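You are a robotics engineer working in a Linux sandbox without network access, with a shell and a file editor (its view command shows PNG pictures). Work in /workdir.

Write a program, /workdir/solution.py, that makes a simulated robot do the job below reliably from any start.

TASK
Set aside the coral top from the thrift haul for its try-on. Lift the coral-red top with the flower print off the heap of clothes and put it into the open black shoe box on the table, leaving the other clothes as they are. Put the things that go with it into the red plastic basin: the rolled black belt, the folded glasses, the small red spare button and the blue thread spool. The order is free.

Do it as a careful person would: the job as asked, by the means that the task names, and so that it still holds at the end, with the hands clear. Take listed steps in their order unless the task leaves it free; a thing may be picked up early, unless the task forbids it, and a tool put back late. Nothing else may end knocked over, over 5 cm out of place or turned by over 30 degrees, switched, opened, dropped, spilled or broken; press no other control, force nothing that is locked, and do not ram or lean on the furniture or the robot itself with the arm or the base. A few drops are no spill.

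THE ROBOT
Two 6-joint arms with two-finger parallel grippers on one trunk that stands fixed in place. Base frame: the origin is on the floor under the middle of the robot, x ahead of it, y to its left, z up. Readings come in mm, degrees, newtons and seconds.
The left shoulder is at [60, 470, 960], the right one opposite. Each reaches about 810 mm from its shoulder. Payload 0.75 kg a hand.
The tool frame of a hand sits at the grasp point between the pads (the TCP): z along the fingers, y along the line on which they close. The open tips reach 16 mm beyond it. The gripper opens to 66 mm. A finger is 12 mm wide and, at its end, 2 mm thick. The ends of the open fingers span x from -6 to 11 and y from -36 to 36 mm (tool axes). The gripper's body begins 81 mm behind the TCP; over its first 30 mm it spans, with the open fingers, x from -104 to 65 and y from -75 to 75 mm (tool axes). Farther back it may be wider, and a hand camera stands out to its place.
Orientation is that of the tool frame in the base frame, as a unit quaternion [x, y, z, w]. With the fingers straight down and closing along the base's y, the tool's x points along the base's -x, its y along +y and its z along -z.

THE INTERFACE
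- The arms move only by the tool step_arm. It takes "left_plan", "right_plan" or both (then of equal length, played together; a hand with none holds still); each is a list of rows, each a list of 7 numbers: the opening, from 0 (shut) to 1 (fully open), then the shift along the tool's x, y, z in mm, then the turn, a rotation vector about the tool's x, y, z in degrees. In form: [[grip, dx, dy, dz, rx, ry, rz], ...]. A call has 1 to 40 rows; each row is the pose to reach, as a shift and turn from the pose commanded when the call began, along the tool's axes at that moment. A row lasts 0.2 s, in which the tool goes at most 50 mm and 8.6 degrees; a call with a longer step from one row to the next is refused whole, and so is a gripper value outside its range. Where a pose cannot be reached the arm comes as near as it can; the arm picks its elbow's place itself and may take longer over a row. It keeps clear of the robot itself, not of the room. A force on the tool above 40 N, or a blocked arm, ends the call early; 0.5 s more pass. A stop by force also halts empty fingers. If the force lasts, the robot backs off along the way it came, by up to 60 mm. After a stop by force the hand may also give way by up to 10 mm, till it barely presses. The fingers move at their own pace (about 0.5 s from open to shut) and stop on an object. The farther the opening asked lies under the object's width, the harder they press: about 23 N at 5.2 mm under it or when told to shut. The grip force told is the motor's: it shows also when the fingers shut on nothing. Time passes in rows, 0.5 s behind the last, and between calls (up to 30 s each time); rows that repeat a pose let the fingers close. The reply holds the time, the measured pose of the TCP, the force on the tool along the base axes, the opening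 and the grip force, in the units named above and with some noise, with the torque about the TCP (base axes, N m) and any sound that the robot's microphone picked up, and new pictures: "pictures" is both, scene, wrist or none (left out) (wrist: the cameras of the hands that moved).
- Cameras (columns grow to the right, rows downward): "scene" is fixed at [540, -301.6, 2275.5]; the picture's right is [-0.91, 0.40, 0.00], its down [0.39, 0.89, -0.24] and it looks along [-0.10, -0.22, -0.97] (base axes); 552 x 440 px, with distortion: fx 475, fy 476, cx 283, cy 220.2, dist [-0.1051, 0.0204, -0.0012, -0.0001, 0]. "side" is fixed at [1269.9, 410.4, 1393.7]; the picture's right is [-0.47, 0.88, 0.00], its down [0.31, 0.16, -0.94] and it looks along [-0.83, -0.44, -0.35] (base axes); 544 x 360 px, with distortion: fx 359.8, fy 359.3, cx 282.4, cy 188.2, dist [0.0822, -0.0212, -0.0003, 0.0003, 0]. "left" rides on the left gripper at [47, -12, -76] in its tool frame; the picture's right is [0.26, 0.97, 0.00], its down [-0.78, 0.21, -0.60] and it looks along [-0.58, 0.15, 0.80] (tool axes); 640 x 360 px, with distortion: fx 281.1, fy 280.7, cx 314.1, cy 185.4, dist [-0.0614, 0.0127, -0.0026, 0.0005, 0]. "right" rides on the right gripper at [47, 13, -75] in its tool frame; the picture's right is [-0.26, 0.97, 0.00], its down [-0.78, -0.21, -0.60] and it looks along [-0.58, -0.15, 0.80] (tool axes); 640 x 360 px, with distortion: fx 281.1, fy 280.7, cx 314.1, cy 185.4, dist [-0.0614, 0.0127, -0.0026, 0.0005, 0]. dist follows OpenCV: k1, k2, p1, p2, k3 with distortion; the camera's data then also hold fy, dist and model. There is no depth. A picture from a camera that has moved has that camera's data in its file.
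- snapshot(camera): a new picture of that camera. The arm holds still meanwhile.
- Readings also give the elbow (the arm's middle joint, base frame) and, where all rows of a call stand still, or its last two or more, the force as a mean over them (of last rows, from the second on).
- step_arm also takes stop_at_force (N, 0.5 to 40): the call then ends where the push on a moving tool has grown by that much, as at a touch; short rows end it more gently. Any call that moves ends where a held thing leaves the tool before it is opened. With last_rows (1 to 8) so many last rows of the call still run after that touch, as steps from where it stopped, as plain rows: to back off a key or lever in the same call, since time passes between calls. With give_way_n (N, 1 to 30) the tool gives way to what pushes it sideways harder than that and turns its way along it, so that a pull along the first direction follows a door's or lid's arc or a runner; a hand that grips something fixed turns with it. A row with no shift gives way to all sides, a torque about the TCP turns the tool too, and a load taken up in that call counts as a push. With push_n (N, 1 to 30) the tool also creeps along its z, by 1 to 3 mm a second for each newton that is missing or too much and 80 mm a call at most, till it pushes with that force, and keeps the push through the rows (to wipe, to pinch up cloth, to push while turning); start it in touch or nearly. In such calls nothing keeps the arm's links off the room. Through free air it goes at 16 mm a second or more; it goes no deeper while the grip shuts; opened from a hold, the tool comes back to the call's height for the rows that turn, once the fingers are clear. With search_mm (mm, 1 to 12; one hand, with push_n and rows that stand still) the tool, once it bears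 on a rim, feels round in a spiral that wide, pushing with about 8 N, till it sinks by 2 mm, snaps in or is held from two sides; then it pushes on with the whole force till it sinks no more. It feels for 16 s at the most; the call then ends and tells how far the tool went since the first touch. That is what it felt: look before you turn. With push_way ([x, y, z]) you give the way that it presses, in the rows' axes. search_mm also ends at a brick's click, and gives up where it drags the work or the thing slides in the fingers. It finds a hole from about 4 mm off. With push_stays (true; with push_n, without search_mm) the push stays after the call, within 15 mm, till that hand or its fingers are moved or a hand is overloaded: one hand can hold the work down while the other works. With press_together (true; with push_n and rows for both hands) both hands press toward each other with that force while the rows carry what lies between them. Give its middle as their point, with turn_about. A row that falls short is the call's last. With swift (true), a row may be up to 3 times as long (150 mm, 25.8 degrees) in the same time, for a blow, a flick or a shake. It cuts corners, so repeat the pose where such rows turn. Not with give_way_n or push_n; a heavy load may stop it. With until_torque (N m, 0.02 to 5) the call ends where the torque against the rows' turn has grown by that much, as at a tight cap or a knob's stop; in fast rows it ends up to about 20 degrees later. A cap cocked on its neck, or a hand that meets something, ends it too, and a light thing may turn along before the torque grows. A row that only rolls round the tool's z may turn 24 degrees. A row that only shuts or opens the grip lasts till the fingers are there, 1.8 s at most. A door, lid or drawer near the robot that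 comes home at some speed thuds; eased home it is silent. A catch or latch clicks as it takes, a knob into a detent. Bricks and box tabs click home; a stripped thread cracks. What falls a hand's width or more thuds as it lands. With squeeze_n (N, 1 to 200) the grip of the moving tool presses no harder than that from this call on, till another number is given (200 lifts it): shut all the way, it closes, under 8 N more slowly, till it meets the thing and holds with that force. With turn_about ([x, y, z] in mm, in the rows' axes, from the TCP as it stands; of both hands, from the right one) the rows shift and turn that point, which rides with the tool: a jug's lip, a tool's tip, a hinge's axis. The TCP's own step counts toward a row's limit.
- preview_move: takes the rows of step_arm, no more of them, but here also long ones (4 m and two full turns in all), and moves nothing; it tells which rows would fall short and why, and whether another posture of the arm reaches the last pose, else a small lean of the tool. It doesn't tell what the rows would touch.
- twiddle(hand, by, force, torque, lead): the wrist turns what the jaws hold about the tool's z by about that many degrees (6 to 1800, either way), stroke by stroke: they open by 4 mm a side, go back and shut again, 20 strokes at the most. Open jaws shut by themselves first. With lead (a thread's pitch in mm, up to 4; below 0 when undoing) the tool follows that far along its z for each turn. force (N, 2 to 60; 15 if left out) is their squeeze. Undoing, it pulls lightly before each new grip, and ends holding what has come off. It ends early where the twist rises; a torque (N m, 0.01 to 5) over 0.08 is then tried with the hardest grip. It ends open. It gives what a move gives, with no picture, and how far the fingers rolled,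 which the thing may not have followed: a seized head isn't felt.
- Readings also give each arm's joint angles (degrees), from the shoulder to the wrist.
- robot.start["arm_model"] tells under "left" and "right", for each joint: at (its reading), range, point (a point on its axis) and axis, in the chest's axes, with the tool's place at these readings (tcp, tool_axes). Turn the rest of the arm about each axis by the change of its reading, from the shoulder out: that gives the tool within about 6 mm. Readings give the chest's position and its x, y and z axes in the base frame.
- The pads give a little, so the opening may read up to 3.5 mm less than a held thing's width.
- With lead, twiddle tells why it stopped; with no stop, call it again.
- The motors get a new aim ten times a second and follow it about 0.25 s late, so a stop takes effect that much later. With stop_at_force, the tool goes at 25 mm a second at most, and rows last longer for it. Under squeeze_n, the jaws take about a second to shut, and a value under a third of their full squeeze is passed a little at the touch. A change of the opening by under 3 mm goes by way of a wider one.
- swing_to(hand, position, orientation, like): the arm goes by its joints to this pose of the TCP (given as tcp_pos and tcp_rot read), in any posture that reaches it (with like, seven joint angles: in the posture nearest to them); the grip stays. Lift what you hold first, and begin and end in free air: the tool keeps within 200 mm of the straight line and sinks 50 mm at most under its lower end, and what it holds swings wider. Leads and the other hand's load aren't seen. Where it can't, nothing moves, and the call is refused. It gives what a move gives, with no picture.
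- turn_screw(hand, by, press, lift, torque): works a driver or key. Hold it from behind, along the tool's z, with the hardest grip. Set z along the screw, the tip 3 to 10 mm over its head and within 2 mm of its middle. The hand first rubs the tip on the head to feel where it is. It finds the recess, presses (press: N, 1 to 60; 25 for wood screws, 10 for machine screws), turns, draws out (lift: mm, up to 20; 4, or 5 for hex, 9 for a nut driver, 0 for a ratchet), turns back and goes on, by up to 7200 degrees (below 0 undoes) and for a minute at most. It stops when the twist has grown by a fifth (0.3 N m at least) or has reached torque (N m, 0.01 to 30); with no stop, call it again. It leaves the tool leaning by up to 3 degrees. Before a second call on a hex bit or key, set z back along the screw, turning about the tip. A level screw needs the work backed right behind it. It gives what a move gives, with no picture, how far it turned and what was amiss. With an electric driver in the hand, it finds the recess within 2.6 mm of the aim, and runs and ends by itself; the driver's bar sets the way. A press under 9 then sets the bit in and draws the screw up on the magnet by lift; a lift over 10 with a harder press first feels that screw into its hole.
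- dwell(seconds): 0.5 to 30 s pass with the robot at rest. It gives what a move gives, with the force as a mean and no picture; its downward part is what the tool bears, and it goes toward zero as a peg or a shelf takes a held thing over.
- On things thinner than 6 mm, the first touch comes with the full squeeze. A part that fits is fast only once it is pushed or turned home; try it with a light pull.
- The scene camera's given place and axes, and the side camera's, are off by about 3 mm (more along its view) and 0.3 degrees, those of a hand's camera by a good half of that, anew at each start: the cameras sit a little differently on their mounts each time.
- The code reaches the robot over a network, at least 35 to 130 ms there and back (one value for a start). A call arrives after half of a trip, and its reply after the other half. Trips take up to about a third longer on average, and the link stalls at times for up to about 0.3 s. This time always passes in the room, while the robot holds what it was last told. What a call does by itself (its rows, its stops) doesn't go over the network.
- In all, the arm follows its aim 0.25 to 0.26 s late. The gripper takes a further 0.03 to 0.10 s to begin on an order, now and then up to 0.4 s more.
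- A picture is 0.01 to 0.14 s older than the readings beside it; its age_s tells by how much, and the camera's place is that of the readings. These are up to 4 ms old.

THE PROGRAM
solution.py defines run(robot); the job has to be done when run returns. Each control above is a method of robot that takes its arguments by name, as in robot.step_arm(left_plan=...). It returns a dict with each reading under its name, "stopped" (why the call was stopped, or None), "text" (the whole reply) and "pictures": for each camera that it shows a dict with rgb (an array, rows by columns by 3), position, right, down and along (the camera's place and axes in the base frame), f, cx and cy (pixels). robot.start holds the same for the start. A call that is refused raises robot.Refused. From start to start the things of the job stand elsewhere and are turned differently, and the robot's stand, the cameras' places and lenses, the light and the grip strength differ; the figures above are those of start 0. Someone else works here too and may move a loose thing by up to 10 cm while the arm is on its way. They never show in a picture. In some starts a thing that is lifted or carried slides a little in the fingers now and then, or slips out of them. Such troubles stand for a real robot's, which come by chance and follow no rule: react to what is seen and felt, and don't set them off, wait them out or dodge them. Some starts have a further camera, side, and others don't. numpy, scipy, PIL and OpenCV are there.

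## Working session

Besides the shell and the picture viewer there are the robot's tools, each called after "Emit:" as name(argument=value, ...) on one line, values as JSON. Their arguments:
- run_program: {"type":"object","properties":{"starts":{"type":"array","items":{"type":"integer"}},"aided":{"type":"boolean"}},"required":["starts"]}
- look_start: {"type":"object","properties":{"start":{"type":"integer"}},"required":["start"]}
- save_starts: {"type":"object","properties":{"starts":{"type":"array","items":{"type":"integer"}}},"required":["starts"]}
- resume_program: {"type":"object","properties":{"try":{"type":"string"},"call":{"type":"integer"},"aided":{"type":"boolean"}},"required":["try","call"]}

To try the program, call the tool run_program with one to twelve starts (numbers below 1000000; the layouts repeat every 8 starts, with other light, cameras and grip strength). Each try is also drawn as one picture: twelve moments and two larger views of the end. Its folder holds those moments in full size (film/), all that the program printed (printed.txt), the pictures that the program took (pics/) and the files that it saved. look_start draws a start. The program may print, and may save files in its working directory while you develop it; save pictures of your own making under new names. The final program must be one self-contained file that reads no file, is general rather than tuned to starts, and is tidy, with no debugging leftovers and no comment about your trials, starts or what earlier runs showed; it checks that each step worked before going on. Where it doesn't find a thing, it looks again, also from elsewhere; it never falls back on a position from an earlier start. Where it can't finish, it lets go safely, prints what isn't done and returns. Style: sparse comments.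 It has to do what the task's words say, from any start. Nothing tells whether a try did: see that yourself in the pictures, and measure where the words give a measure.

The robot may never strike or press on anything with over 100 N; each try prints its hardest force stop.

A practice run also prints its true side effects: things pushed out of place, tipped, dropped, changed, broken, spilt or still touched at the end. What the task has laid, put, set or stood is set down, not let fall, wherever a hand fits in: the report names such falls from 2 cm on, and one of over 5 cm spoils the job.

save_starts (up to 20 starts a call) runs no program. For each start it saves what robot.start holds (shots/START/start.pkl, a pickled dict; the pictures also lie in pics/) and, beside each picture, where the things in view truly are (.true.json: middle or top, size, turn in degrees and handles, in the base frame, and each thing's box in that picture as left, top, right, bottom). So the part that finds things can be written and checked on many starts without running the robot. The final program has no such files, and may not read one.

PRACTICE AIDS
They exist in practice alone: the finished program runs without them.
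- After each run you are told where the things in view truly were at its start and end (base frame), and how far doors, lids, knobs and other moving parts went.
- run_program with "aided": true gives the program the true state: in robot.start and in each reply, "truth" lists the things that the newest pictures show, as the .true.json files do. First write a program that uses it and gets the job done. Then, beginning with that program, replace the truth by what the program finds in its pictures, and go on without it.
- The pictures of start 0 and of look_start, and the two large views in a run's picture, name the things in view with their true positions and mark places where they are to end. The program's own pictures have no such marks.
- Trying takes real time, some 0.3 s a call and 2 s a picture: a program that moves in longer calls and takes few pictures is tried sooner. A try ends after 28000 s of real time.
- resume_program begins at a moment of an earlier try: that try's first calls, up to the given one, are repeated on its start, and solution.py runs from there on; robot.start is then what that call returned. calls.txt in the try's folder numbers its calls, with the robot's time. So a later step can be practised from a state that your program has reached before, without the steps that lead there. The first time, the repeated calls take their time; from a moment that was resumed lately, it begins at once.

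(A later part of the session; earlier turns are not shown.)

Emit:
run_program(starts=[63,7,0,40,5,3], aided=true)

```text
start 63: the program ran to its end; ended at 330 s after 200 calls; force stops 0; side effects: none; picture: runs/025_start63/film.png
truly, at the start (base frame, mm): rolled belt middle [582.0, -432.0, 779.0], turned -24.0 degrees; red plastic basin middle [573.0, -743.0, 798.0], turned -135.0 degrees; folded glasses middle [460.0, -530.0, 781.0], turned 136.0 degrees; button middle [655.0, -637.0, 762.0], turned 33.0 degrees; thread spool middle [664.0, -520.0, 781.0], turned 166.0 degrees; coral print fleece top middle [44.0, -1079.0, 850.0], its own corners (two of the hem, then the upper outer ends) [[209.0, -1053.0, 842.0], [213.0, -1072.0, 830.0], [159.0, -1101.0, 851.0], [155.0, -1085.0, 853.0]], the middle of its top edge [48.0, -1196.0, 816.0], 33% lying open; shoe box middle [334.0, -714.0, 820.0], turned -136.0 degrees
truly, at the end (base frame, mm): rolled belt middle [574.0, -764.0, 783.0], turned 3.0 degrees; red plastic basin middle [573.0, -743.0, 798.0], turned -135.0 degrees; folded glasses middle [566.0, -748.0, 822.0], turned 150.0 degrees; button middle [611.0, -744.0, 766.0], turned -22.0 degrees; thread spool middle [582.0, -696.0, 785.0], turned -104.0 degrees; coral print fleece top middle [44.0, -1079.0, 850.0], its own corners (two of the hem, then the upper outer ends) [[209.0, -1053.0, 842.0], [213.0, -1072.0, 830.0], [159.0, -1101.0, 851.0], [155.0, -1085.0, 853.0]], the middle of its top edge [48.0, -1196.0, 816.0], 33% lying open; shoe box middle [334.0, -714.0, 820.0], turned -136.0 degrees; black fleece shorts middle [275.0, -990.0, 796.0], its own corners (two of the hem, then the upper outer ends) [[220.0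, -767.0, 762.0], [225.0, -768.0, 770.0], [449.0, -1077.0, 798.0], [445.0, -1076.0, 773.0]], the middle of its top edge [341.0, -1204.0, 802.0], 43% lying open; denim shorts middle [55.0, -1053.0, 822.0], its own corners (two of the hem, then the upper outer ends) [[-135.0, -1038.0, 790.0], [-136.0, -1032.0, 791.0], [112.0, -924.0, 805.0], [113.0, -925.0, 799.0]], the middle of its top edge [223.0, -1043.0, 801.0], 51% lying open; yellow halter top middle [8.0, -962.0, 792.0], its own corners [[-45.0, -864.0, 631.0], [-77.0, -890.0, 631.0], [17.0, -1167.0, 821.0], [202.0, -1009.0, 844.0]], 99% lying open; light blue jeans middle [57.0, -966.0, 762.0], its own corners (two of the hem, then the upper outer ends) [[-122.0, -983.0, 627.0], [-144.0, -965.0, 640.0], [-104.0, -944.0, 768.0], [-104.0, -946.0, 774.0]], the middle of its top edge [-68.0, -1131.0, 767.0], 30% lying open; taupe knitted tank middle [62.0, -1090.0, 804.0], its own corners (two of the hem, then the upper outer ends) [[-110.0, -1104.0, 780.0], [-112.0, -1117.0, 794.0], [-55.0, -1129.0, 804.0], [-56.0, -1114.0, 807.0]], the middle of its top edge [57.0, -1201.0, 823.0], 34% lying open; plastic green guava middle [622.0, -954.0, 870.0], turned -141.0 degrees; black jumper middle [439.0, -1248.0, 787.0], its own corners (two of the hem, then the upper outer ends) [[387.0, -1282.0, 787.0], [389.0, -1306.0, 788.0], [502.0, -1443.0, 775.0], [239.0, -1152.0, 767.0]], the middle of its top edge [350.0, -1310.0, 789.0], 37% lying open; plastic red apple middle [637.0, -1024.0, 873.0], turned -129.0 degrees; navy vest top middle [-2.0, -1072.0, 772.0], its own corners (two of the hem, then the upper outer ends) [[-186.0, -997.0, 684.0], [-26.0, -1289.0, 709.0], [-51.0, -1263.0, 762.0], [-175.0, -1000.0, 746.0]],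 the middle of its top edge [-99.0, -1120.0, 770.0], 58% lying open
button: the fingers do not feel it
button: the fingers do not feel it
Not done: the top into the box.

start 7: the program ran to its end; ended at 284 s after 168 calls; force stops 0; side effects: none; picture: runs/025_start7/film.png
truly, at the start (base frame, mm): rolled belt middle [582.0, -432.0, 779.0], turned -24.0 degrees; red plastic basin middle [573.0, -743.0, 798.0], turned -135.0 degrees; folded glasses middle [460.0, -530.0, 781.0], turned 136.0 degrees; button middle [656.0, -637.0, 762.0], turned 33.0 degrees; thread spool middle [664.0, -520.0, 781.0], turned 166.0 degrees; coral print fleece top middle [44.0, -1079.0, 850.0], its own corners (two of the hem, then the upper outer ends) [[209.0, -1053.0, 842.0], [213.0, -1072.0, 830.0], [159.0, -1101.0, 851.0], [155.0, -1085.0, 853.0]], the middle of its top edge [48.0, -1196.0, 816.0], 33% lying open; shoe box middle [335.0, -714.0, 820.0], turned -136.0 degrees
truly, at the end (base frame, mm): rolled belt middle [575.0, -765.0, 783.0], turned 4.0 degrees; red plastic basin middle [572.0, -743.0, 798.0], turned -135.0 degrees; folded glasses middle [568.0, -747.0, 824.0], turned 40.0 degrees; button middle [611.0, -744.0, 766.0], turned -26.0 degrees; thread spool middle [578.0, -700.0, 785.0], turned -104.0 degrees; coral print fleece top middle [44.0, -1079.0, 850.0], its own corners (two of the hem, then the upper outer ends) [[209.0, -1053.0, 842.0], [213.0, -1072.0, 830.0], [159.0, -1101.0, 851.0], [155.0, -1085.0, 853.0]], the middle of its top edge [48.0, -1196.0, 816.0], 33% lying open; shoe box middle [335.0, -713.0, 820.0], turned -136.0 degrees
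glasses: stopped in row 6 (right hand): the held thing left the tool; the commanded pose is now the measured one
Not done: the top into the box.

start 0: the program ran to its end; ended at 221 s after 135 calls; force stops 0; side effects: none; picture: runs/025_start0/film.png
truly, at the start (base frame, mm): rolled belt middle [618.0, -369.0, 779.0], turned -38.0 degrees; red plastic basin middle [573.0, -743.0, 798.0], turned -135.0 degrees; folded glasses middle [542.0, -523.0, 781.0], turned -128.0 degrees; button middle [659.0, -653.0, 762.0], turned 99.0 degrees; thread spool middle [674.0, -583.0, 781.0], turned -72.0 degrees; coral print fleece top middle [44.0, -1079.0, 850.0], its own corners (two of the hem, then the upper outer ends) [[209.0, -1053.0, 842.0], [213.0, -1072.0, 830.0], [159.0, -1101.0, 851.0], [155.0, -1085.0, 853.0]], the middle of its top edge [48.0, -1196.0, 816.0], 33% lying open; shoe box middle [334.0, -714.0, 820.0], turned -136.0 degrees
truly, at the end (base frame, mm): rolled belt middle [549.0, -748.0, 783.0], turned 110.0 degrees; red plastic basin middle [571.0, -743.0, 798.0], turned -136.0 degrees; folded glasses middle [566.0, -748.0, 821.0], turned 140.0 degrees; button middle [609.0, -741.0, 766.0], turned -171.0 degrees; thread spool middle [606.0, -713.0, 785.0], turned -33.0 degrees; coral print fleece top middle [44.0, -1079.0, 850.0], its own corners (two of the hem, then the upper outer ends) [[209.0, -1053.0, 842.0], [213.0, -1072.0, 830.0], [159.0, -1101.0, 851.0], [155.0, -1085.0, 853.0]], the middle of its top edge [48.0, -1196.0, 816.0], 33% lying open; shoe box middle [334.0, -714.0, 820.0], turned -136.0 degrees
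Not done: the top into the box.

start 40: the program ran to its end; ended at 281 s after 161 calls; force stops 0; side effects: none; picture: runs/025_start40/film.png
truly, at the start (base frame, mm): rolled belt middle [618.0, -369.0, 779.0], turned -38.0 degrees; red plastic basin middle [573.0, -743.0, 798.0], turned -135.0 degrees; folded glasses middle [542.0, -523.0, 781.0], turned -128.0 degrees; button middle [659.0, -653.0, 762.0], turned 99.0 degrees; thread spool middle [674.0, -583.0, 781.0], turned -72.0 degrees; coral print fleece top middle [44.0, -1079.0, 850.0], its own corners (two of the hem, then the upper outer ends) [[209.0, -1053.0, 842.0], [213.0, -1072.0, 830.0], [159.0, -1101.0, 851.0], [155.0, -1085.0, 853.0]], the middle of its top edge [48.0, -1196.0, 816.0], 33% lying open; shoe box middle [334.0, -714.0, 820.0], turned -136.0 degrees
truly, at the end (base frame, mm): rolled belt middle [558.0, -759.0, 784.0], turned 153.0 degrees; red plastic basin middle [573.0, -743.0, 798.0], turned -135.0 degrees; folded glasses middle [565.0, -742.0, 823.0], turned 21.0 degrees; button middle [593.0, -775.0, 766.0], turned 130.0 degrees; thread spool middle [583.0, -699.0, 785.0], turned -1.0 degrees; coral print fleece top middle [44.0, -1079.0, 850.0], its own corners (two of the hem, then the upper outer ends) [[209.0, -1053.0, 842.0], [213.0, -1072.0, 830.0], [159.0, -1101.0, 851.0], [155.0, -1085.0, 853.0]], the middle of its top edge [48.0, -1196.0, 816.0], 33% lying open; shoe box middle [334.0, -714.0, 820.0], turned -136.0 degrees
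button: the fingers do not feel it
spool: it is not in the fingers
Not done: the top into the box.

start 5: the program ran to its end; ended at 255 s after 149 calls; force stops 0; side effects: none; picture: runs/025_start5/film.png
truly, at the start (base frame, mm): rolled belt middle [670.0, -415.0, 779.0], turned -133.0 degrees; red plastic basin middle [573.0, -743.0, 798.0], turned -135.0 degrees; folded glasses middle [463.0, -460.0, 781.0], turned -148.0 degrees; button middle [523.0, -615.0, 762.0], turned -93.0 degrees; thread spool middle [640.0, -568.0, 781.0], turned 60.0 degrees; coral print fleece top middle [44.0, -1079.0, 850.0], its own corners (two of the hem, then the upper outer ends) [[209.0, -1053.0, 842.0], [213.0, -1072.0, 830.0], [159.0, -1101.0, 851.0], [155.0, -1085.0, 853.0]], the middle of its top edge [48.0, -1196.0, 816.0], 33% lying open; shoe box middle [335.0, -714.0, 820.0], turned -136.0 degrees
truly, at the end (base frame, mm): rolled belt middle [549.0, -746.0, 784.0], turned 110.0 degrees; red plastic basin middle [571.0, -741.0, 798.0], turned -135.0 degrees; folded glasses middle [564.0, -754.0, 824.0], turned 160.0 degrees; thread spool middle [577.0, -701.0, 785.0], turned 132.0 degrees; coral print fleece top middle [44.0, -1079.0, 850.0], its own corners (two of the hem, then the upper outer ends) [[209.0, -1053.0, 842.0], [213.0, -1072.0, 830.0], [159.0, -1101.0, 851.0], [155.0, -1085.0, 853.0]], the middle of its top edge [48.0, -1196.0, 816.0], 33% lying open; shoe box middle [334.0, -713.0, 820.0], turned -136.0 degrees
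Not done: the top into the box.

start 3: the program ran to its end; ended at 234 s after 153 calls; force stops 0; side effects: none; picture: runs/025_start3/film.png
truly, at the start (base frame, mm): rolled belt middle [418.0, 770.0, 779.0], turned 33.0 degrees; red plastic basin middle [672.0, 644.0, 798.0], turned -45.0 degrees; folded glasses middle [378.0, 612.0, 781.0], turned -66.0 degrees; button middle [540.0, 591.0, 762.0], turned 20.0 degrees; thread spool middle [610.0, 820.0, 781.0], turned 63.0 degrees; coral print fleece top middle [1008.0, 114.0, 850.0], its own corners (two of the hem, then the upper outer ends) [[982.0, 280.0, 842.0], [1001.0, 283.0, 830.0], [1030.0, 230.0, 851.0], [1015.0, 226.0, 853.0]], the middle of its top edge [1125.0, 119.0, 816.0], 33% lying open; shoe box middle [643.0, 405.0, 820.0], turned -46.0 degrees
truly, at the end (base frame, mm): rolled belt middle [685.0, 657.0, 784.0], turned -35.0 degrees; red plastic basin middle [672.0, 644.0, 798.0], turned -45.0 degrees; folded glasses middle [673.0, 650.0, 822.0], turned -178.0 degrees; button middle [670.0, 683.0, 766.0], turned 29.0 degrees; thread spool middle [682.0, 597.0, 785.0], turned -17.0 degrees; coral print fleece top middle [1008.0, 114.0, 850.0], its own corners (two of the hem, then the upper outer ends) [[982.0, 280.0, 842.0], [1001.0, 283.0, 830.0], [1030.0, 230.0, 851.0], [1015.0, 226.0, 853.0]], the middle of its top edge [1125.0, 119.0, 816.0], 33% lying open; shoe box middle [643.0, 405.0, 820.0], turned -46.0 degrees
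Not done: the top into the box.
```

```bash
cd /workdir && for s in 63 7 0 40 5 3; do echo "== $s"; grep -nE "shift|PEEK (dragged|gripped|lifted|left)|^(button|glasses|spool|belt):|^plan button|touch" runs/025_start$s/out.txt | cut -c1-190; done
```

```text
== 63
34:touch [-0.3 -0.3  1.1]
39:touch [ 1.9 -1.1  2.4]
42:button: the fingers do not feel it
60:touch [-0.  -0.2  1.3]
65:touch [2.7 1.  1.3]
68:button: the fingers do not feel it
86:touch [ 0.2 -0.   1.2]
93:   PEEK gripped button:[664, -637, 762] y27.0 t1 z[760.0, 764.0]
94:shift [-46.   38.6   0. ]
97:   PEEK dragged button:[615, -597, 762] y27.0 t1 z[760.0, 764.0]
114:touch [-0.5  0.5  0.5]
121:   PEEK gripped button:[615, -597, 762] y27.0 t0 z[760.0, 764.0]
124:   PEEK lifted button:[612, -596, 800] y27.0 t1 z[798.0, 802.0]
125:plan button pick 2.25 [-12.8 570.9 779.5  11.9  -9.1  52.8] total 2.25 release [40.  0.  5.] [-26.  618.7 784.5   1.6 -14.9   6. ]
144:   PEEK left button:[611, -744, 766] y-22.0 t0 z[764.0, 768.0] basin:[573, -743, 798] y-135.0 t0 z[760.0, 836.0]
163:   PEEK gripped belt:[583, -433, 779] y-23.0 t1 z[759.0, 799.0]
166:   PEEK lifted belt:[579, -434, 813] y-22.0 t2 z[791.0, 834.0]
186:   PEEK left belt:[574, -764, 783] y3.0 t1 z[763.0, 802.0] basin:[573, -743, 798] y-135.0 t0 z[760.0, 836.0]
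205:   PEEK gripped spool:[664, -520, 781] y166.0 t0 z[760.0, 803.0]
208:   PEEK lifted spool:[662, -519, 819] y166.0 t1 z[798.0, 841.0]
228:   PEEK left spool:[582, -696, 785] y-104.0 t0 z[764.0, 807.0] basin:[573, -743, 798] y-135.0 t0 z[760.0, 836.0]
246:   PEEK gripped glasses:[462, -529, 780] y136.0 t0 z[760.0, 801.0]
247:shift [41.9 16.5  0. ]
251:   PEEK dragged glasses:[503, -512, 780] y136.0 t0 z[760.0, 801.0]
273:   PEEK gripped glasses:[504, -510, 783] y135.0 t9 z[759.0, 808.0]
276:   PEEK lifted glasses:[498, -510, 820] y135.0 t11 z[794.0, 846.0]
293:   PEEK left glasses:[566, -748, 822] y150.0 t1 z[799.0, 844.0] basin:[573, -743, 798] y-135.0 t0 z[760.0, 836.0]
== 7
35:touch [ 2.6 -0.4  1.2]
42:   PEEK gripped button:[658, -636, 762] y33.0 t0 z[760.0, 764.0]
43:shift [-34.5  28.9   0. ]
48:   PEEK dragged button:[623, -605, 762] y33.0 t0 z[760.0, 764.0]
65:touch [-1.5  1.   0.7]
72:   PEEK gripped button:[624, -606, 762] y33.0 t0 z[760.0, 764.0]
75:   PEEK lifted button:[624, -605, 805] y33.0 t0 z[803.0, 807.0]
76:plan button pick 2.25 [-13.3 581.9 779.5  12.8  -7.9  58.3] total 2.25 release [40.  0.  5.] [-26.1 619.1 784.5   2.9 -14.7  11.1]
95:   PEEK left button:[612, -741, 766] y-26.0 t0 z[764.0, 768.0] basin:[574, -740, 798] y-134.0 t0 z[760.0, 836.0]
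116:   PEEK gripped belt:[584, -434, 779] y-21.0 t1 z[759.0, 799.0]
119:   PEEK lifted belt:[584, -434, 819] y-21.0 t1 z[799.0, 839.0]
139:   PEEK left belt:[575, -764, 783] y4.0 t1 z[763.0, 802.0] basin:[573, -743, 798] y-135.0 t0 z[760.0, 836.0]
159:   PEEK gripped spool:[664, -522, 782] y166.0 t0 z[760.0, 803.0]
162:   PEEK lifted spool:[663, -522, 825] y166.0 t0 z[803.0, 847.0]
182:   PEEK left spool:[578, -699, 785] y-104.0 t0 z[764.0, 807.0] basin:[573, -743, 798] y-135.0 t0 z[760.0, 836.0]
201:   PEEK gripped glasses:[463, -527, 781] y136.0 t0 z[760.0, 801.0]
202:shift [41.9 16.5  0. ]
204:glasses: stopped in row 6 (right hand): the held thing left the tool; the commanded pose is now the measured one
228:   PEEK gripped glasses:[469, -522, 782] y136.0 t5 z[759.0, 805.0]
231:   PEEK lifted glasses:[467, -521, 815] y137.0 t15 z[788.0, 841.0]
250:   PEEK left glasses:[568, -747, 824] y40.0 t10 z[799.0, 849.0] basin:[572, -743, 798] y-135.0 t0 z[760.0, 836.0]
== 0
34:touch [-0.2  1.1  1. ]
41:   PEEK gripped button:[659, -653, 762] y99.0 t0 z[760.0, 764.0]
42:shift None
45:   PEEK lifted button:[660, -653, 807] y99.0 t0 z[805.0, 809.0]
46:plan button pick 1.5 [-17.1 625.8 780.6 -22.3 -11.4 -62.9] total 1.5 release [40.  0.  5.] [-26.4 613.  785.6  14.8 -20.1  36.4]
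66:   PEEK left button:[610, -740, 766] y-170.0 t0 z[764.0, 768.0] basin:[573, -743, 798] y-135.0 t0 z[760.0, 836.0]
88:   PEEK gripped belt:[612, -374, 779] y-38.0 t1 z[759.0, 798.0]
91:   PEEK lifted belt:[611, -373, 817] y-37.0 t5 z[793.0, 842.0]
115:   PEEK left belt:[549, -748, 783] y110.0 t1 z[763.0, 802.0] basin:[571, -743, 798] y-136.0 t0 z[760.0, 836.0]
136:   PEEK gripped spool:[672, -582, 781] y-73.0 t0 z[760.0, 803.0]
139:   PEEK lifted spool:[673, -582, 827] y-73.0 t0 z[805.0, 849.0]
159:   PEEK left spool:[607, -713, 785] y-33.0 t0 z[764.0, 807.0] basin:[571, -743, 798] y-136.0 t0 z[760.0, 836.0]
179:   PEEK gripped glasses:[542, -523, 781] y-127.0 t0 z[760.0, 801.0]
182:   PEEK lifted glasses:[541, -523, 821] y-127.0 t6 z[798.0, 845.0]
199:   PEEK left glasses:[566, -748, 821] y140.0 t1 z[800.0, 843.0] basin:[571, -743, 798] y-136.0 t0 z[760.0, 836.0]
== 40
38:touch [0.8 0.9 0.2]
42:touch [2.2 1.1 0.4]
45:button: the fingers do not feel it
63:touch [0.4 0.2 0.1]
70:   PEEK gripped button:[662, -654, 762] y101.0 t0 z[760.0, 764.0]
71:shift None
74:   PEEK lifted button:[660, -653, 802] y101.0 t0 z[800.0, 803.0]
75:plan button pick 1.5 [-17.3 629.4 779.6 -17.8  -9.2 -62.7] total 1.5 release [ 24. -32.   5.] [-29.9 614.5 784.6  -6.9 -18.8 -20.1]
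94:   PEEK left button:[594, -775, 766] y130.0 t0 z[764.0, 768.0] basin:[573, -743, 798] y-135.0 t0 z[760.0, 836.0]
113:   PEEK gripped belt:[616, -375, 779] y-37.0 t1 z[759.0, 798.0]
116:   PEEK lifted belt:[611, -376, 814] y-37.0 t1 z[795.0, 834.0]
136:   PEEK left belt:[558, -759, 784] y153.0 t2 z[764.0, 805.0] basin:[573, -743, 798] y-135.0 t0 z[760.0, 836.0]
155:   PEEK gripped spool:[761, -541, 781] y-70.0 t0 z[760.0, 803.0]
156:spool: it is not in the fingers
183:   PEEK gripped spool:[761, -539, 782] y-70.0 t0 z[760.0, 803.0]
186:   PEEK lifted spool:[760, -539, 824] y-70.0 t0 z[803.0, 846.0]
205:   PEEK left spool:[583, -699, 785] y-1.0 t0 z[764.0, 807.0] basin:[573, -743, 798] y-135.0 t0 z[760.0, 836.0]
226:   PEEK gripped glasses:[541, -523, 784] y-127.0 t14 z[759.0, 810.0]
229:   PEEK lifted glasses:[536, -522, 824] y-128.0 t13 z[798.0, 850.0]
246:   PEEK left glasses:[565, -742, 823] y21.0 t1 z[801.0, 845.0] basin:[573, -743, 798] y-135.0 t0 z[760.0, 836.0]
== 5
35:touch [ 0.4 -0.8  0.2]
39:touch [ 2.6 -1.5  0.2]
46:   PEEK gripped button:[526, -616, 763] y-92.0 t5 z[760.0, 765.0]
47:shift [28.9 34.5  0. ]
52:   PEEK dragged button:[554, -579, 763] y-92.0 t4 z[760.0, 765.0]
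71:touch [ 5.7 -0.1 -0.2]
78:   PEEK gripped button:[554, -579, 762] y-92.0 t0 z[760.0, 764.0]
81:   PEEK lifted button:[550, -578, 797] y-92.0 t1 z[795.0, 799.0]
82:plan button pick 2.25 [-12.4 510.9 780.3   3.2 -14.7  12.4] total 2.5773672381303654 release [  0. -40.   5.] [-31.9 601.2 785.3 -11.2 -10.  -48.1]
100:   PEEK left button:[569, -781, 766] y-178.0 t0 z[764.0, 768.0] basin:[573, -743, 798] y-135.0 t0 z[760.0, 836.0]
119:   PEEK gripped belt:[666, -411, 779] y-136.0 t1 z[759.0, 798.0]
122:   PEEK lifted belt:[661, -411, 810] y-136.0 t1 z[789.0, 831.0]
143:   PEEK left belt:[549, -746, 784] y110.0 t3 z[762.0, 807.0] basin:[571, -741, 798] y-135.0 t0 z[760.0, 836.0]
161:   PEEK gripped spool:[640, -569, 781] y61.0 t0 z[760.0, 803.0]
164:   PEEK lifted spool:[637, -569, 821] y62.0 t1 z[799.0, 843.0]
183:   PEEK left spool:[577, -701, 785] y132.0 t0 z[764.0, 807.0] basin:[571, -741, 798] y-135.0 t0 z[760.0, 836.0]
203:   PEEK gripped glasses:[462, -459, 782] y-148.0 t6 z[759.0, 805.0]
206:   PEEK lifted glasses:[455, -459, 817] y-148.0 t9 z[791.0, 842.0]
223:   PEEK left glasses:[564, -754, 824] y160.0 t2 z[801.0, 846.0] basin:[571, -741, 798] y-135.0 t0 z[760.0, 836.0]
== 3
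35:touch [ 2.7  0.2 -0.2]
42:   PEEK gripped button:[541, 591, 762] y21.0 t1 z[760.0, 764.0]
43:shift [-56.4  20.5   0. ]
47:   PEEK dragged button:[481, 611, 764] y21.0 t1 z[761.0, 766.0]
64:touch [-0.8  0.1 -1. ]
71:   PEEK gripped button:[481, 611, 762] y21.0 t0 z[760.0, 764.0]
74:   PEEK lifted button:[481, 611, 804] y21.0 t0 z[803.0, 806.0]
75:plan button pick 3.0 [ 18.5 440.6 778.6   7.3 -18.6  21.5] total 8.553149465576915 release [ 0. 40.  5.] [ 19.3 642.  783.6  10.2 -17.2  30.7]
96:   PEEK left button:[668, 681, 766] y31.0 t0 z[764.0, 768.0] basin:[672, 644, 798] y-45.0 t0 z[760.0, 836.0]
116:   PEEK gripped belt:[418, 767, 779] y34.0 t1 z[759.0, 799.0]
119:   PEEK lifted belt:[417, 766, 817] y34.0 t0 z[798.0, 836.0]
139:   PEEK left belt:[685, 660, 784] y-35.0 t4 z[761.0, 807.0] basin:[672, 644, 798] y-45.0 t0 z[760.0, 836.0]
159:   PEEK gripped spool:[610, 820, 781] y62.0 t0 z[760.0, 803.0]
162:   PEEK lifted spool:[609, 819, 823] y62.0 t0 z[801.0, 844.0]
182:   PEEK left spool:[682, 597, 785] y-17.0 t0 z[764.0, 807.0] basin:[672, 644, 798] y-45.0 t0 z[760.0, 836.0]
208:   PEEK gripped glasses:[314, 668, 781] y-64.0 t0 z[760.0, 801.0]
211:   PEEK lifted glasses:[313, 665, 820] y-64.0 t4 z[797.0, 842.0]
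229:   PEEK left glasses:[673, 650, 822] y-178.0 t4 z[799.0, 846.0] basin:[672, 644, 798] y-45.0 t0 z[760.0, 836.0]
```

```bash
cd /workdir && cat w/btn_stats.py; python3 w/btn_stats.py 2>&1 | tail -70; cat w/t_out.py
```

```text
import glob, re
for d in sorted(glob.glob('runs/01[6-9]_start*')+glob.glob('runs/02*_start*')):
    try: L=open(d+'/out.txt').read().split('\n')
    except: continue
    for i,l in enumerate(L):
        if 'PEEK before grip button' in l:
            gaps=[re.search(r' g=([\d./]+)',x).group(1)+('S' if 'STOP' in x else '') for x in L[i+1:i+4] if 'g=' in x]
            k=max(j for j in range(i) if L[j].startswith('touch'))
            pre=[re.search(r'lag=[-\d]+,[-\d]+,([-\d]+)',x).group(1)+'|'+re.search(r'F=[-\d]+,[-\d]+,([-\d]+)',x).group(1)+'|'+re.search(r' g=([\d./]+)',x).group(1) for x in L[k-3:k] if 'lag=' in x]
            ok='FAIL' if any(x.startswith('button: ') for x in L[i:i+9]) else 'ok'
            t=[re.search(r' t(\d+) z',x).group(1) for x in L[i+1:i+9] if 'PEEK lifted button' in x or 'PEEK gripped button' in x]
            print(d[5:],ok,L[k][6:],pre,gaps,t)
016_start1 ok [-0.1 -0.5 -4.7] ['2|3|33.0/0', '1|6|33.0/0', '3|12|33.4/1'] ['21.2/6', '21.2/6'] ['0', '1']
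016_start2 ok [ 2.2 -0.1  3.1] ['2|6|33.0/0', '4|12|33.0/0', '7|7|32.8/0'] ['21.3/5', '21.3/4'] ['2', '2']
016_start4 ok [1.1 0.7 1.1] ['-0|4|33.0/0', '0|4|33.0/0', '3|8|33.0/0'] ['21.1/4', '20.9/6'] ['0', '1']
016_start5 ok [ 2.1 -0.6  3. ] ['3|5|32.9/0', '1|6|32.9/0', '3|7|33.3/1'] ['21.5/4', '21.1/6'] ['3', '3']
016_start6 ok [1.3 0.3 0.3] ['5|5|33.1/0', '4|6|32.8/0', '5|7|33.3/1'] ['21.8/4', '21.2/6'] ['1', '1']
016_start7 ok [ 0.8 -0.1  2.6] ['-1|4|33.0/0', '1|5|33.0/1', '4|9|33.6/2'] ['21.3/4', '21.3/7'] ['0', '1']
017_start7 FAIL [ 3.  -0.2  3.2] ['-2|4|33.0/0', '-0|7|33.3/0', '-26|-6|33.0/0'] ['20.1/0', '2.1/0'] ['0']
017_start7 ok [ 0.7 -0.4  2. ] ['-0|4|33.0/0', '2|7|33.0/0', '4|11|33.3/1'] ['21.6/4', '21.0/5'] ['0', '0']
018_start10 ok [-0.   0.9  2.7] ['3|6|33.0/0', '5|10|33.0/0', '7|13|33.0/0'] ['21.4/5', '21.4/5'] ['0', '0']
018_start11 ok [ 2.3  0.4 -0. ] ['2|5|33.0/0', '2|6|33.0/0', '4|11|33.3/1'] ['21.6/3', '21.1/5'] ['0', '1']
018_start13 FAIL [ 1.1  0.7 -4.5] ['4|5|32.9/0', '6|6|32.9/0', '7|7|33.3/0'] ['20.0/0', '2.6/26'] ['90']
018_start14 ok [ 0.6 -0.2  3.1] ['1|6|33.0/0', '3|8|33.1/1', '6|12|33.5/2'] ['21.2/7', '21.2/7'] ['0', '1']
018_start15 ok [0.8 0.5 2.9] ['-1|6|32.9/0', '1|7|32.9/0', '4|10|33.5/1'] ['21.3/5', '21.2/6'] ['5', '6']
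018_start20 ok [-2.  -0.  -1.4] ['0|5|33.1/0', '1|5|33.1/0', '3|10|33.1/0'] ['21.3/4', '20.9/7'] ['0', '0']
018_start24 ok [-0.2  0.   0.5] ['-2|4|33.0/0', '-2|5|33.0/0', '0|7|33.3/1'] ['21.3/4', '21.0/6'] ['4', '3']
018_start9 FAIL [ 0.7 -0.   6.2] ['2|12|32.5/0', '4|17|32.1/0', '7|21|31.8/0'] ['24.6/0S', '21.1/2S'] []
018_start9 ok [1.3 1.  6.1] ['9|12|33.0/0', '11|17|33.3/1', '13|20|33.5/1'] ['23.4/7', '23.0/5'] ['0', '0']
019_start13 ok [0.9 0.6 0.1] ['4|5|32.9/0', '5|6|32.9/1', '7|9|33.3/1'] ['20.7/10', '21.1/8'] ['1', '0']
019_start20 ok [ 2.8  1.  -0. ] ['-1|4|33.1/0', '1|6|33.1/0', '2|8|33.1/0'] ['21.3/5', '21.3/5'] ['2', '3']
019_start27 ok [ 0.4 -1.1 -0.3] ['5|6|32.9/0', '7|9|32.9/0', '10|12|32.5/0'] ['21.0/6', '21.0/6'] ['0', '0']
019_start9 ok [0.4 0.1 0.3] ['2|6|33.0/0', '4|11|33.1/0', '7|15|33.1/1'] ['21.4/6', '21.4/6'] ['0', '1']
020_start32 FAIL [0.7 1.9 1.7] ['-3|5|33.1/0', '-0|4|33.1/0', '-1|6|33.1/0'] ['21.1/2S', '21.1/2S'] []
021_start36 ok [ 1.4  1.  -0.2] ['3|5|32.9/0', '4|7|32.9/0', '7|12|32.9/0'] ['21.8/4', '21.8/4'] ['0', '0']
021_start37 ok [ 0.7  1.  -0. ] ['4|6|33.1/0', '5|6|33.1/0', '7|10|33.3/1'] ['22.3/4', '21.2/5'] ['0', '0']
021_start38 ok [ 1.  -0.  -0.6] ['3|5|33.1/0', '5|6|32.8/0', '7|11|33.1/2'] ['21.4/4', '21.1/6'] ['0', '0']
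021_start39 ok [0.6 0.1 0.5] ['1|5|32.9/0', '1|6|33.2/0', '3|8|33.6/1'] ['21.3/6', '21.3/6'] ['6', '6']
021_start40 FAIL [-1.8  2.6  0.8] ['-4|3|33.0/0', '-4|4|33.0/0', '-4|5|33.0/0'] ['20.0/0', '1.9/0'] ['0']
021_start40 ok [-1.8 -0.7  0. ] ['-0|4|33.8/0', '0|4|33.8/0', '0|5|33.6/0'] ['21.1/8', '21.1/8'] ['7', '6']
021_start41 ok [-1.8 -0.6  0.4] ['1|5|33.1/0', '2|8|33.1/0', '5|12|33.1/0'] ['20.9/12', '20.9/6'] ['0', '1']
021_start42 ok [ 0.6  0.3 -0.7] ['2|5|33.0/0', '2|8|33.0/0', '5|12|33.0/0'] ['21.3/6', '21.3/6'] ['2', '2']
021_start45 ok [-0.4 -0.1  0.3] ['3|6|33.0/0', '3|5|33.0/0', '4|9|33.0/0'] ['21.6/4', '21.6/7'] ['4', '5']
021_start47 ok [-1.8 -0.   0.4] ['3|5|33.1/0', '1|6|33.1/0', '3|6|33.1/1'] ['21.2/4', '21.2/4'] ['6', '6']
021_start48 ok [ 0.1 -0.1  0.7] ['-3|4|33.0/0', '-2|5|33.0/0', '-2|6|33.0/0'] ['21.1/4', '20.9/6'] ['1', '1']
021_start50 ok [ 0.6  0.2 -0.3] ['3|5|33.0/0', '4|7|33.0/0', '7|10|33.0/0'] ['21.3/4', '21.3/7'] ['0', '0']
021_start56 FAIL [-0.8  0.3  0.3] ['2|4|32.9/0', '2|6|32.9/0', '4|8|33.3/2'] ['21.1/2S', '24.8/0', '1.9/0'] ['0']
021_start56 ok [0.6 0.3 0.6] ['-8|4|32.9/0', '-7|4|32.9/0', '-6|6|33.3/0'] ['21.1/3', '21.1/6'] ['0', '0']
022_start0 ok [-0.9  1.7  0.3] ['-2|4|32.9/0', '-0|4|32.9/0', '1|5|32.9/0'] ['20.9/6'] ['4', '5']
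022_start16 ok [-0.1  0.6  0.1] ['-3|4|33.0/0', '-3|5|33.0/0', '-0|6|33.0/1'] ['20.9/6'] ['4', '4']
022_start24 ok [0.2 0.2 0.6] ['-1|4|33.0/0', '-3|4|33.0/0', '-0|6|33.3/1'] ['21.0/6'] ['3', '2']
022_start32 ok [0.  0.1 0.9] ['1|6|33.1/0', '3|7|33.1/0', '6|10|32.9/0'] ['21.1/7'] ['0', '0']
022_start56 FAIL [-0.6  0.4  0.1] ['4|4|32.9/0', '3|6|32.9/0', '5|8|33.7/2'] ['20.7/6'] ['10']
022_start56 ok [ 2.  -0.2  0.7] ['-8|4|32.9/0', '-8|5|32.9/0', '-7|7|33.3/2'] ['21.1/6'] ['2', '1']
022_start7 ok [-0.3 -0.7  1. ] ['-0|4|33.0/0', '1|5|33.0/0', '3|7|33.0/0'] ['21.0/7'] ['2', '1']
022_start8 ok [2.1 0.3 0.7] ['-11|1|33.0/0', '-9|4|33.0/0', '-8|6|33.0/0'] ['21.0/6'] ['2', '2']
023_start104 ok [0.8 0.4 0.3] ['-5|5|33.1/0', '-4|5|33.1/0', '-2|8|33.1/0'] ['21.2/6'] ['1', '1']
023_start112 ok [4.  0.1 0.6] ['-3|3|20.3/30', '-3|0|33.3/0', '-1|5|33.3/0'] ['21.1/6'] ['0', '1']
023_start120 ok [ 1.3 -0.7  0.5] ['-2|3|33.0/0', '-1|4|33.0/0', '-0|8|33.5/1'] ['21.0/6'] ['2', '1']
023_start128 ok [ 1.  -0.1  0.7] ['-0|0|21.1/2', '0|1|33.2/0', '3|2|33.2/0'] ['21.0/6'] ['0', '2']
023_start32 ok [1.  1.5 3.4] ['0|1|21.4/3', '0|2|33.1/0', '5|4|33.1/0'] ['21.1/5'] ['0', '1']
023_start32 ok [ 2.4 -3.2 -0. ] ['-7|4|33.1/0', '-7|6|33.1/0', '-4|8|33.4/1'] ['21.1/6'] ['180', '180']
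023_start40 ok [3.2 1.4 1.1] ['0|-0|33.0/0', '4|3|33.1/0', '6|4|33.1/0'] ['20.6/9'] ['0', '1']
023_start56 ok [1.4 1.5 0.3] ['1|4|32.9/0', '-1|5|32.9/0', '1|7|33.3/1'] ['21.1/6'] ['0', '0']
023_start8 ok [ 1.2 -0.3  0.5] ['-2|5|33.0/0', '-2|5|33.0/0', '0|8|32.7/0'] ['21.0/6'] ['0', '1']
025_start0 ok [-0.2  1.1  1. ] ['-2|5|32.9/0', '1|8|32.9/0', '3|7|32.9/0'] ['20.9/6'] ['0', '0']
025_start3 ok [ 2.7  0.2 -0.2] ['2|6|33.1/0', '1|5|33.1/0', '4|9|33.1/0'] ['21.6/4'] ['1']
025_start3 ok [-0.8  0.1 -1. ] ['2|5|33.1/0', '1|3|33.1/0', '4|8|32.8/0'] ['21.2/5'] ['0', '0']
025_start40 ok [0.4 0.2 0.1] ['-7|5|33.0/0', '-6|4|33.0/0', '-4|7|33.1/1'] ['21.1/6'] ['0', '0']
025_start5 ok [ 2.6 -1.5  0.2] ['7|1|21.5/3', '0|1|33.3/0', '2|2|33.7/0'] ['21.1/6'] ['5']
025_start5 ok [ 5.7 -0.1 -0.2] ['-2|5|33.3/0', '-3|5|33.3/0', '-2|8|32.9/0'] ['21.5/4'] ['0', '1']
025_start63 ok [ 0.2 -0.   1.2] ['-8|5|33.1/0', '-7|6|33.1/0', '-4|8|32.8/0'] ['21.1/7'] ['1']
025_start63 ok [-0.5  0.5  0.5] ['-6|3|33.1/0', '-5|4|33.1/0', '-3|7|32.8/0'] ['21.4/5'] ['0', '1']
025_start7 ok [ 2.6 -0.4  1.2] ['-2|4|33.0/0', '-0|5|32.7/0', '2|8|33.0/0'] ['21.0/6'] ['0']
025_start7 ok [-1.5  1.   0.7] ['0|6|32.7/0', '3|7|32.7/0', '5|10|32.4/0'] ['21.0/6'] ['0', '0']
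from t_feas import *
rows=np.array([(yaw,lean,side) for yaw in range(0,360,5) for lean in range(-25,51,5) for side in (0,-4,4)])
def show(job,name,t,tag):
    ground=job.ground(name); g=grips_for(name,t); c=pick_costs(job.arm,ground,t,g); i=c.argmin()
    txt=f'{tag} {name} r={apart(t.place,job.arm.shoulder):.0f} b={apart(t.place,job.basin.place):.0f} cost {c[i]:.0f} firm {g.firm[i]} {rows[i,1:] if name=="button" else ""}'
    if not g.firm[i] and c[i]<BLOCKED:
        t0=time.time(); sh=way_out(job.arm,ground,name,t,*g[i].on(t.place,t.yaw)); txt+=f' shift {sh} {time.time()-t0:.1f}s'
        if sh is not None:
            t2=replace(t,place=t.place+sh); c=pick_costs(job.arm,ground,t2,g); i=c.argmin(); txt+=f' -> {t2.place[:2]} cost {c[i]:.0f} firm {g.firm[i]} {rows[i,1:] if name=="button" else ""}'
    print(txt)
for s in (0,9,10,3,12,5,14,7):
    job=make(s)
    if 'button' in job.lying: show(job,'button',job.lying['button'],s)
    t=job.lying.get('glasses'); job.lying={}
    if t: show(job,'glasses',t,s)
```

```bash
cd /workdir && sed -n 22,72p runs/025_start0/out.txt | cut -c1-200; echo; sed -n 22,70p runs/025_start63/out.txt | cut -c1-200
```

```text
  #14 snap scene
box still [-1.7  0.1  0. ] 0.38861245 1.2150702
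basin still [3.  0.3 0. ] 0.59277046 1.5506274
inspect button [ 658.2 -654.   760. ] 0 flat 0.82664114 2.0
  #15 n17 t61 p=659,-653,812 miss=1.3,-0.5,2.4 lag=1,-1,2 F=8,-1,5 g=32.9/0  
check [-0.5  1.2  0. ] 0.80536985 1.0
  #16 n3 t62 p=657,-652,804 miss=-0.3,-0.1,0.8 lag=0,-1,2 F=8,-2,4 g=32.9/0  
  #17 n3 t63 p=658,-652,793 miss=0.6,0.1,-1.2 lag=-0,-1,1 F=0,-1,5 g=32.9/0  
  #18 n3 t64 p=657,-651,781 miss=-0.9,1.2,-3.2 lag=-1,0,-3 F=-31,2,5 g=32.9/0  
  #19 n2 t65 p=656,-651,779 miss= lag=-2,0,-2 F=-23,3,5 g=32.9/0  
  #20 n2 t66 p=657,-651,779 miss= lag=-2,0,1 F=-24,2,8 g=32.9/0  
  #21 n2 t67 p=658,-651,779 miss= lag=-1,0,3 F=-16,1,7 g=32.9/0  
touch [-0.2  1.1  1. ]
  #22 n1 t68 p=658,-651,779 miss= lag=-1,0,3 F=-17,1,7 g=21.2/3  
at grip [-0.   1.1  0.5]
  #23 snap right
   PEEK before grip button:[659, -654, 762] y99.0 t0 z[760.0, 764.0]
  #24 n1 t69 p=658,-651,778 miss= lag=-1,0,2 F=-13,1,5 g=20.9/6  
  #25 snap right
   PEEK gripped button:[659, -653, 762] y99.0 t0 z[760.0, 764.0]
shift None
  #26 n6 t71 p=659,-650,823 miss=1.0,0.6,-0.2 lag=-6,1,-30 F=-6,0,-7 g=20.9/6  
  #27 snap right
   PEEK lifted button:[660, -653, 807] y99.0 t0 z[805.0, 809.0]
plan button pick 1.5 [-17.1 625.8 780.6 -22.3 -11.4 -62.9] total 1.5 release [40.  0.  5.] [-26.4 613.  785.6  14.8 -20.1  36.4]
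  #28 n23 t77 p=609,-741,888 miss=0.2,0.6,7.2 lag=-2,3,-23 F=6,-3,-4 g=20.9/7  
  #29 snap right
  #30 snap scene
box still [-1.4 -2.2  0. ] 0.43001938 1.3793116
basin still [ 0.5 -2.4  0. ] 0.59728456 0.73321396
  #31 n5 t78 p=609,-741,855 miss=-0.5,1.5,3.3 lag=1,3,2 F=5,-2,5 g=20.9/6  
  #32 n3 t80 p=609,-742,841 miss=-0.5,0.4,-2.4 lag=-1,4,-1 F=-5,5,3 g=20.9/6  
  #33 n3 t81 p=608,-743,829 miss=-1.1,-0.9,-0.9 lag=1,1,2 F=4,-4,5 g=20.9/6  
  #34 n3 t82 p=609,-743,817 miss=0.2,-0.6,-0.7 lag=1,-0,1 F=4,-4,5 g=20.9/6  
  #35 n3 t83 p=610,-742,808 miss=0.6,-0.0,1.1 lag=1,-0,2 F=6,-4,5 g=20.9/6  
  #36 n3 t84 p=609,-742,798 miss=-0.0,0.0,0.9 lag=1,-0,3 F=5,-4,6 g=20.9/6  
  #37 n2 t85 p=609,-740,790 miss=-0.0,2.0,-1.3 lag=1,1,1 F=-1,0,4 g=20.9/6  
  #38 n2 t86 p=609,-741,785 miss=-0.3,1.0,-0.8 lag=0,2,0 F=-7,4,4 g=20.9/6  
release [-0.3  1.  -0.8] 0.0 [ 608.9 -742.1  765. ]
  #39 snap right
   PEEK down button:[610, -741, 768] y-170.0 t11 z[764.0, 772.0] basin:[573, -743, 798] y-135.0 t0 z[760.0, 836.0]
  #40 n1 t88 p=609,-741,785 miss= lag=0,3,0 F=-10,7,-1 g=29.0/0  
  #41 n11 t90 p=607,-740,858 miss=-1.5,0.9,-1.7 lag=-5,4,-30 F=-3,3,-8 g=29.0/0  
  #42 snap right
   PEEK left button:[610, -740, 766] y-170.0 t0 z[764.0, 768.0] basin:[573, -743, 798] y-135.0 t0 z[760.0, 836.0]
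  #43 n19 t95 p=518,-361,910 miss=1.9,-2.0,5.0 lag=2,-1,-13 F=18,4,-3 g=66.0/0  
  #44 n6 t97 p=582,-387,907 miss=-0.6,-0.5,1.7 lag=-2,-0,-1 F=-25,-3,-3 g=66.0/0  
  #45 snap scene
box still [-1.3 -0.8  0. ] 0.41993403 2.0
basin still [0.2 0.1 0. ] 0.60174465 1.0519727
inspect belt [ 603.7 -360.9  760. ] 0 flat 0.7453796 1.8784177

  #14 snap scene
box still [2.8 2.6 0. ] 0.43210134 1.245781
basin still [2.3 0.  0. ] 0.5465397 1.3143754
inspect button [ 659.5 -634.6  760. ] 0 flat 0.8300903 2.0
  #15 n17 t58 p=661,-634,814 miss=1.5,2.1,4.0 lag=1,2,2 F=3,1,5 g=33.1/0  
check [-0.2 -0.4  0. ] 0.843758 1.0
  #16 n3 t60 p=660,-635,803 miss=-0.2,1.3,-0.9 lag=1,3,1 F=-12,1,4 g=33.1/0  
  #17 n3 t61 p=661,-635,796 miss=0.8,0.6,1.9 lag=1,4,3 F=4,-0,6 g=33.1/0  
  #18 n3 t62 p=659,-636,782 miss=-1.1,0.3,-1.9 lag=0,4,1 F=-2,1,4 g=33.1/0  
  #19 n2 t63 p=659,-636,780 miss= lag=0,4,1 F=-15,3,7 g=32.8/0  
  #20 n2 t64 p=659,-636,779 miss= lag=1,4,3 F=-7,3,8 g=32.8/0  
  #21 n2 t65 p=659,-636,779 miss= lag=1,4,6 F=-26,4,9 g=32.4/0  
touch [-0.3 -0.3  1.1]
  #22 n1 t67 p=660,-637,780 miss= lag=2,3,6 F=-8,1,0 g=21.4/2  STOP stopped in row 1 (right hand): the held thing left the tool; the commanded pose is now the measured one
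  #23 n1 t68 p=660,-637,780 miss= lag=0,0,0 F=-20,2,1 g=33.5/0  
  #24 n2 t69 p=661,-637,781 miss= lag=1,-0,3 F=-14,2,2 g=33.5/0  
  #25 n2 t70 p=662,-637,780 miss= lag=2,-0,6 F=-4,0,4 g=33.5/0  
touch [ 1.9 -1.1  2.4]
  #26 n1 t72 p=662,-637,782 miss= lag=2,-0,7 F=-20,3,0 g=21.1/3  STOP stopped in row 1 (right hand): the held thing left the tool; the commanded pose is now the measured one
  #27 n1 t73 p=663,-637,782 miss= lag=0,0,0 F=-1,-0,1 g=33.1/0  
button: the fingers do not feel it
  #28 n1 t74 p=663,-637,782 miss= lag=0,0,0 F=-2,0,1 g=47.2/0  
  #29 n12 t76 p=662,-637,920 miss=-0.4,0.2,8.3 lag=-2,0,-22 F=2,-1,-7 g=47.2/0  
  #30 n0 t77 p=651,-635,901 miss= lag= F=36,-5,-0 g=47.2/0  
  #31 n2 t78 p=650,-635,911 miss=-1.5,0.3,0.7 lag=-4,-0,-37 F=1,-1,-7 g=47.2/0  
  #32 n14 t82 p=582,-592,902 miss=-0.5,0.4,-3.0 lag=-1,1,-27 F=25,-4,-2 g=65.9/0  
  #33 n8 t84 p=588,-636,904 miss=-1.7,0.6,-0.9 lag=-3,2,-7 F=-24,8,-2 g=65.9/0  
  #34 snap scene
box still [2.7 2.6 0. ] 0.43244666 1.2460334
basin still [ 2.7 -0.4  0. ] 0.5330105 1.3181278
inspect button [ 662.1 -634.4  760. ] 0 flat 0.8339118 2.0
  #35 n16 t88 p=661,-635,807 miss=-1.5,0.5,-3.5 lag=-2,0,-4 F=4,-0,5 g=33.1/0  
check [-0.3 -0.3  0. ] 0.84388286 1.0
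  #36 n3 t90 p=662,-635,794 miss=-0.0,0.5,-1.2 lag=-2,1,-5 F=6,-0,5 g=33.1/0  
  #37 n3 t91 p=662,-635,784 miss=-0.7,0.2,0.1 lag=-4,1,-5 F=-6,0,5 g=33.1/0  
  #38 n2 t92 p=661,-635,780 miss= lag=-4,1,-7 F=-16,2,6 g=33.1/0  
  #39 n2 t93 p=661,-635,779 miss= lag=-4,1,-5 F=-24,3,8 g=32.8/0  
  #40 n2 t94 p=662,-636,779 miss= lag=-3,1,-3 F=-8,2,7 g=32.8/0  
touch [-0.  -0.2  1.3]
  #41 n1 t96 p=665,-634,780 miss= lag=-0,2,-2 F=13,-1,-1 g=21.1/4  STOP stopped in row 1 (right hand): the held thing left the tool; the commanded pose is now the measured one
  #42 n1 t97 p=665,-634,780 miss= lag=0,0,-0 F=13,-1,-1 g=33.1/0  
  #43 n2 t98 p=665,-634,780 miss= lag=0,0,2 F=13,-1,1 g=33.1/0  
  #44 n2 t99 p=665,-634,779 miss= lag=0,0,5 F=10,0,4 g=33.5/1  
touch [2.7 1.  1.3]
  #45 n1 t101 p=666,-635,781 miss= lag=1,-0,7 F=-22,2,1 g=21.1/2  STOP stopped in row 1 (right hand): the held thing left the tool; the commanded pose is now the measured one
  #46 n1 t101 p=666,-635,781 miss= lag=0,0,0 F=-1,0,-0 g=33.1/0  
button: the fingers do not feel it
  #47 n1 t102 p=666,-635,781 miss= lag=0,0,0 F=-2,-0,1 g=47.2/0  
  #48 n13 t106 p=667,-634,923 miss=1.2,0.1,11.8 lag=0,0,5 F=-29,3,-4 g=47.2/0  
```

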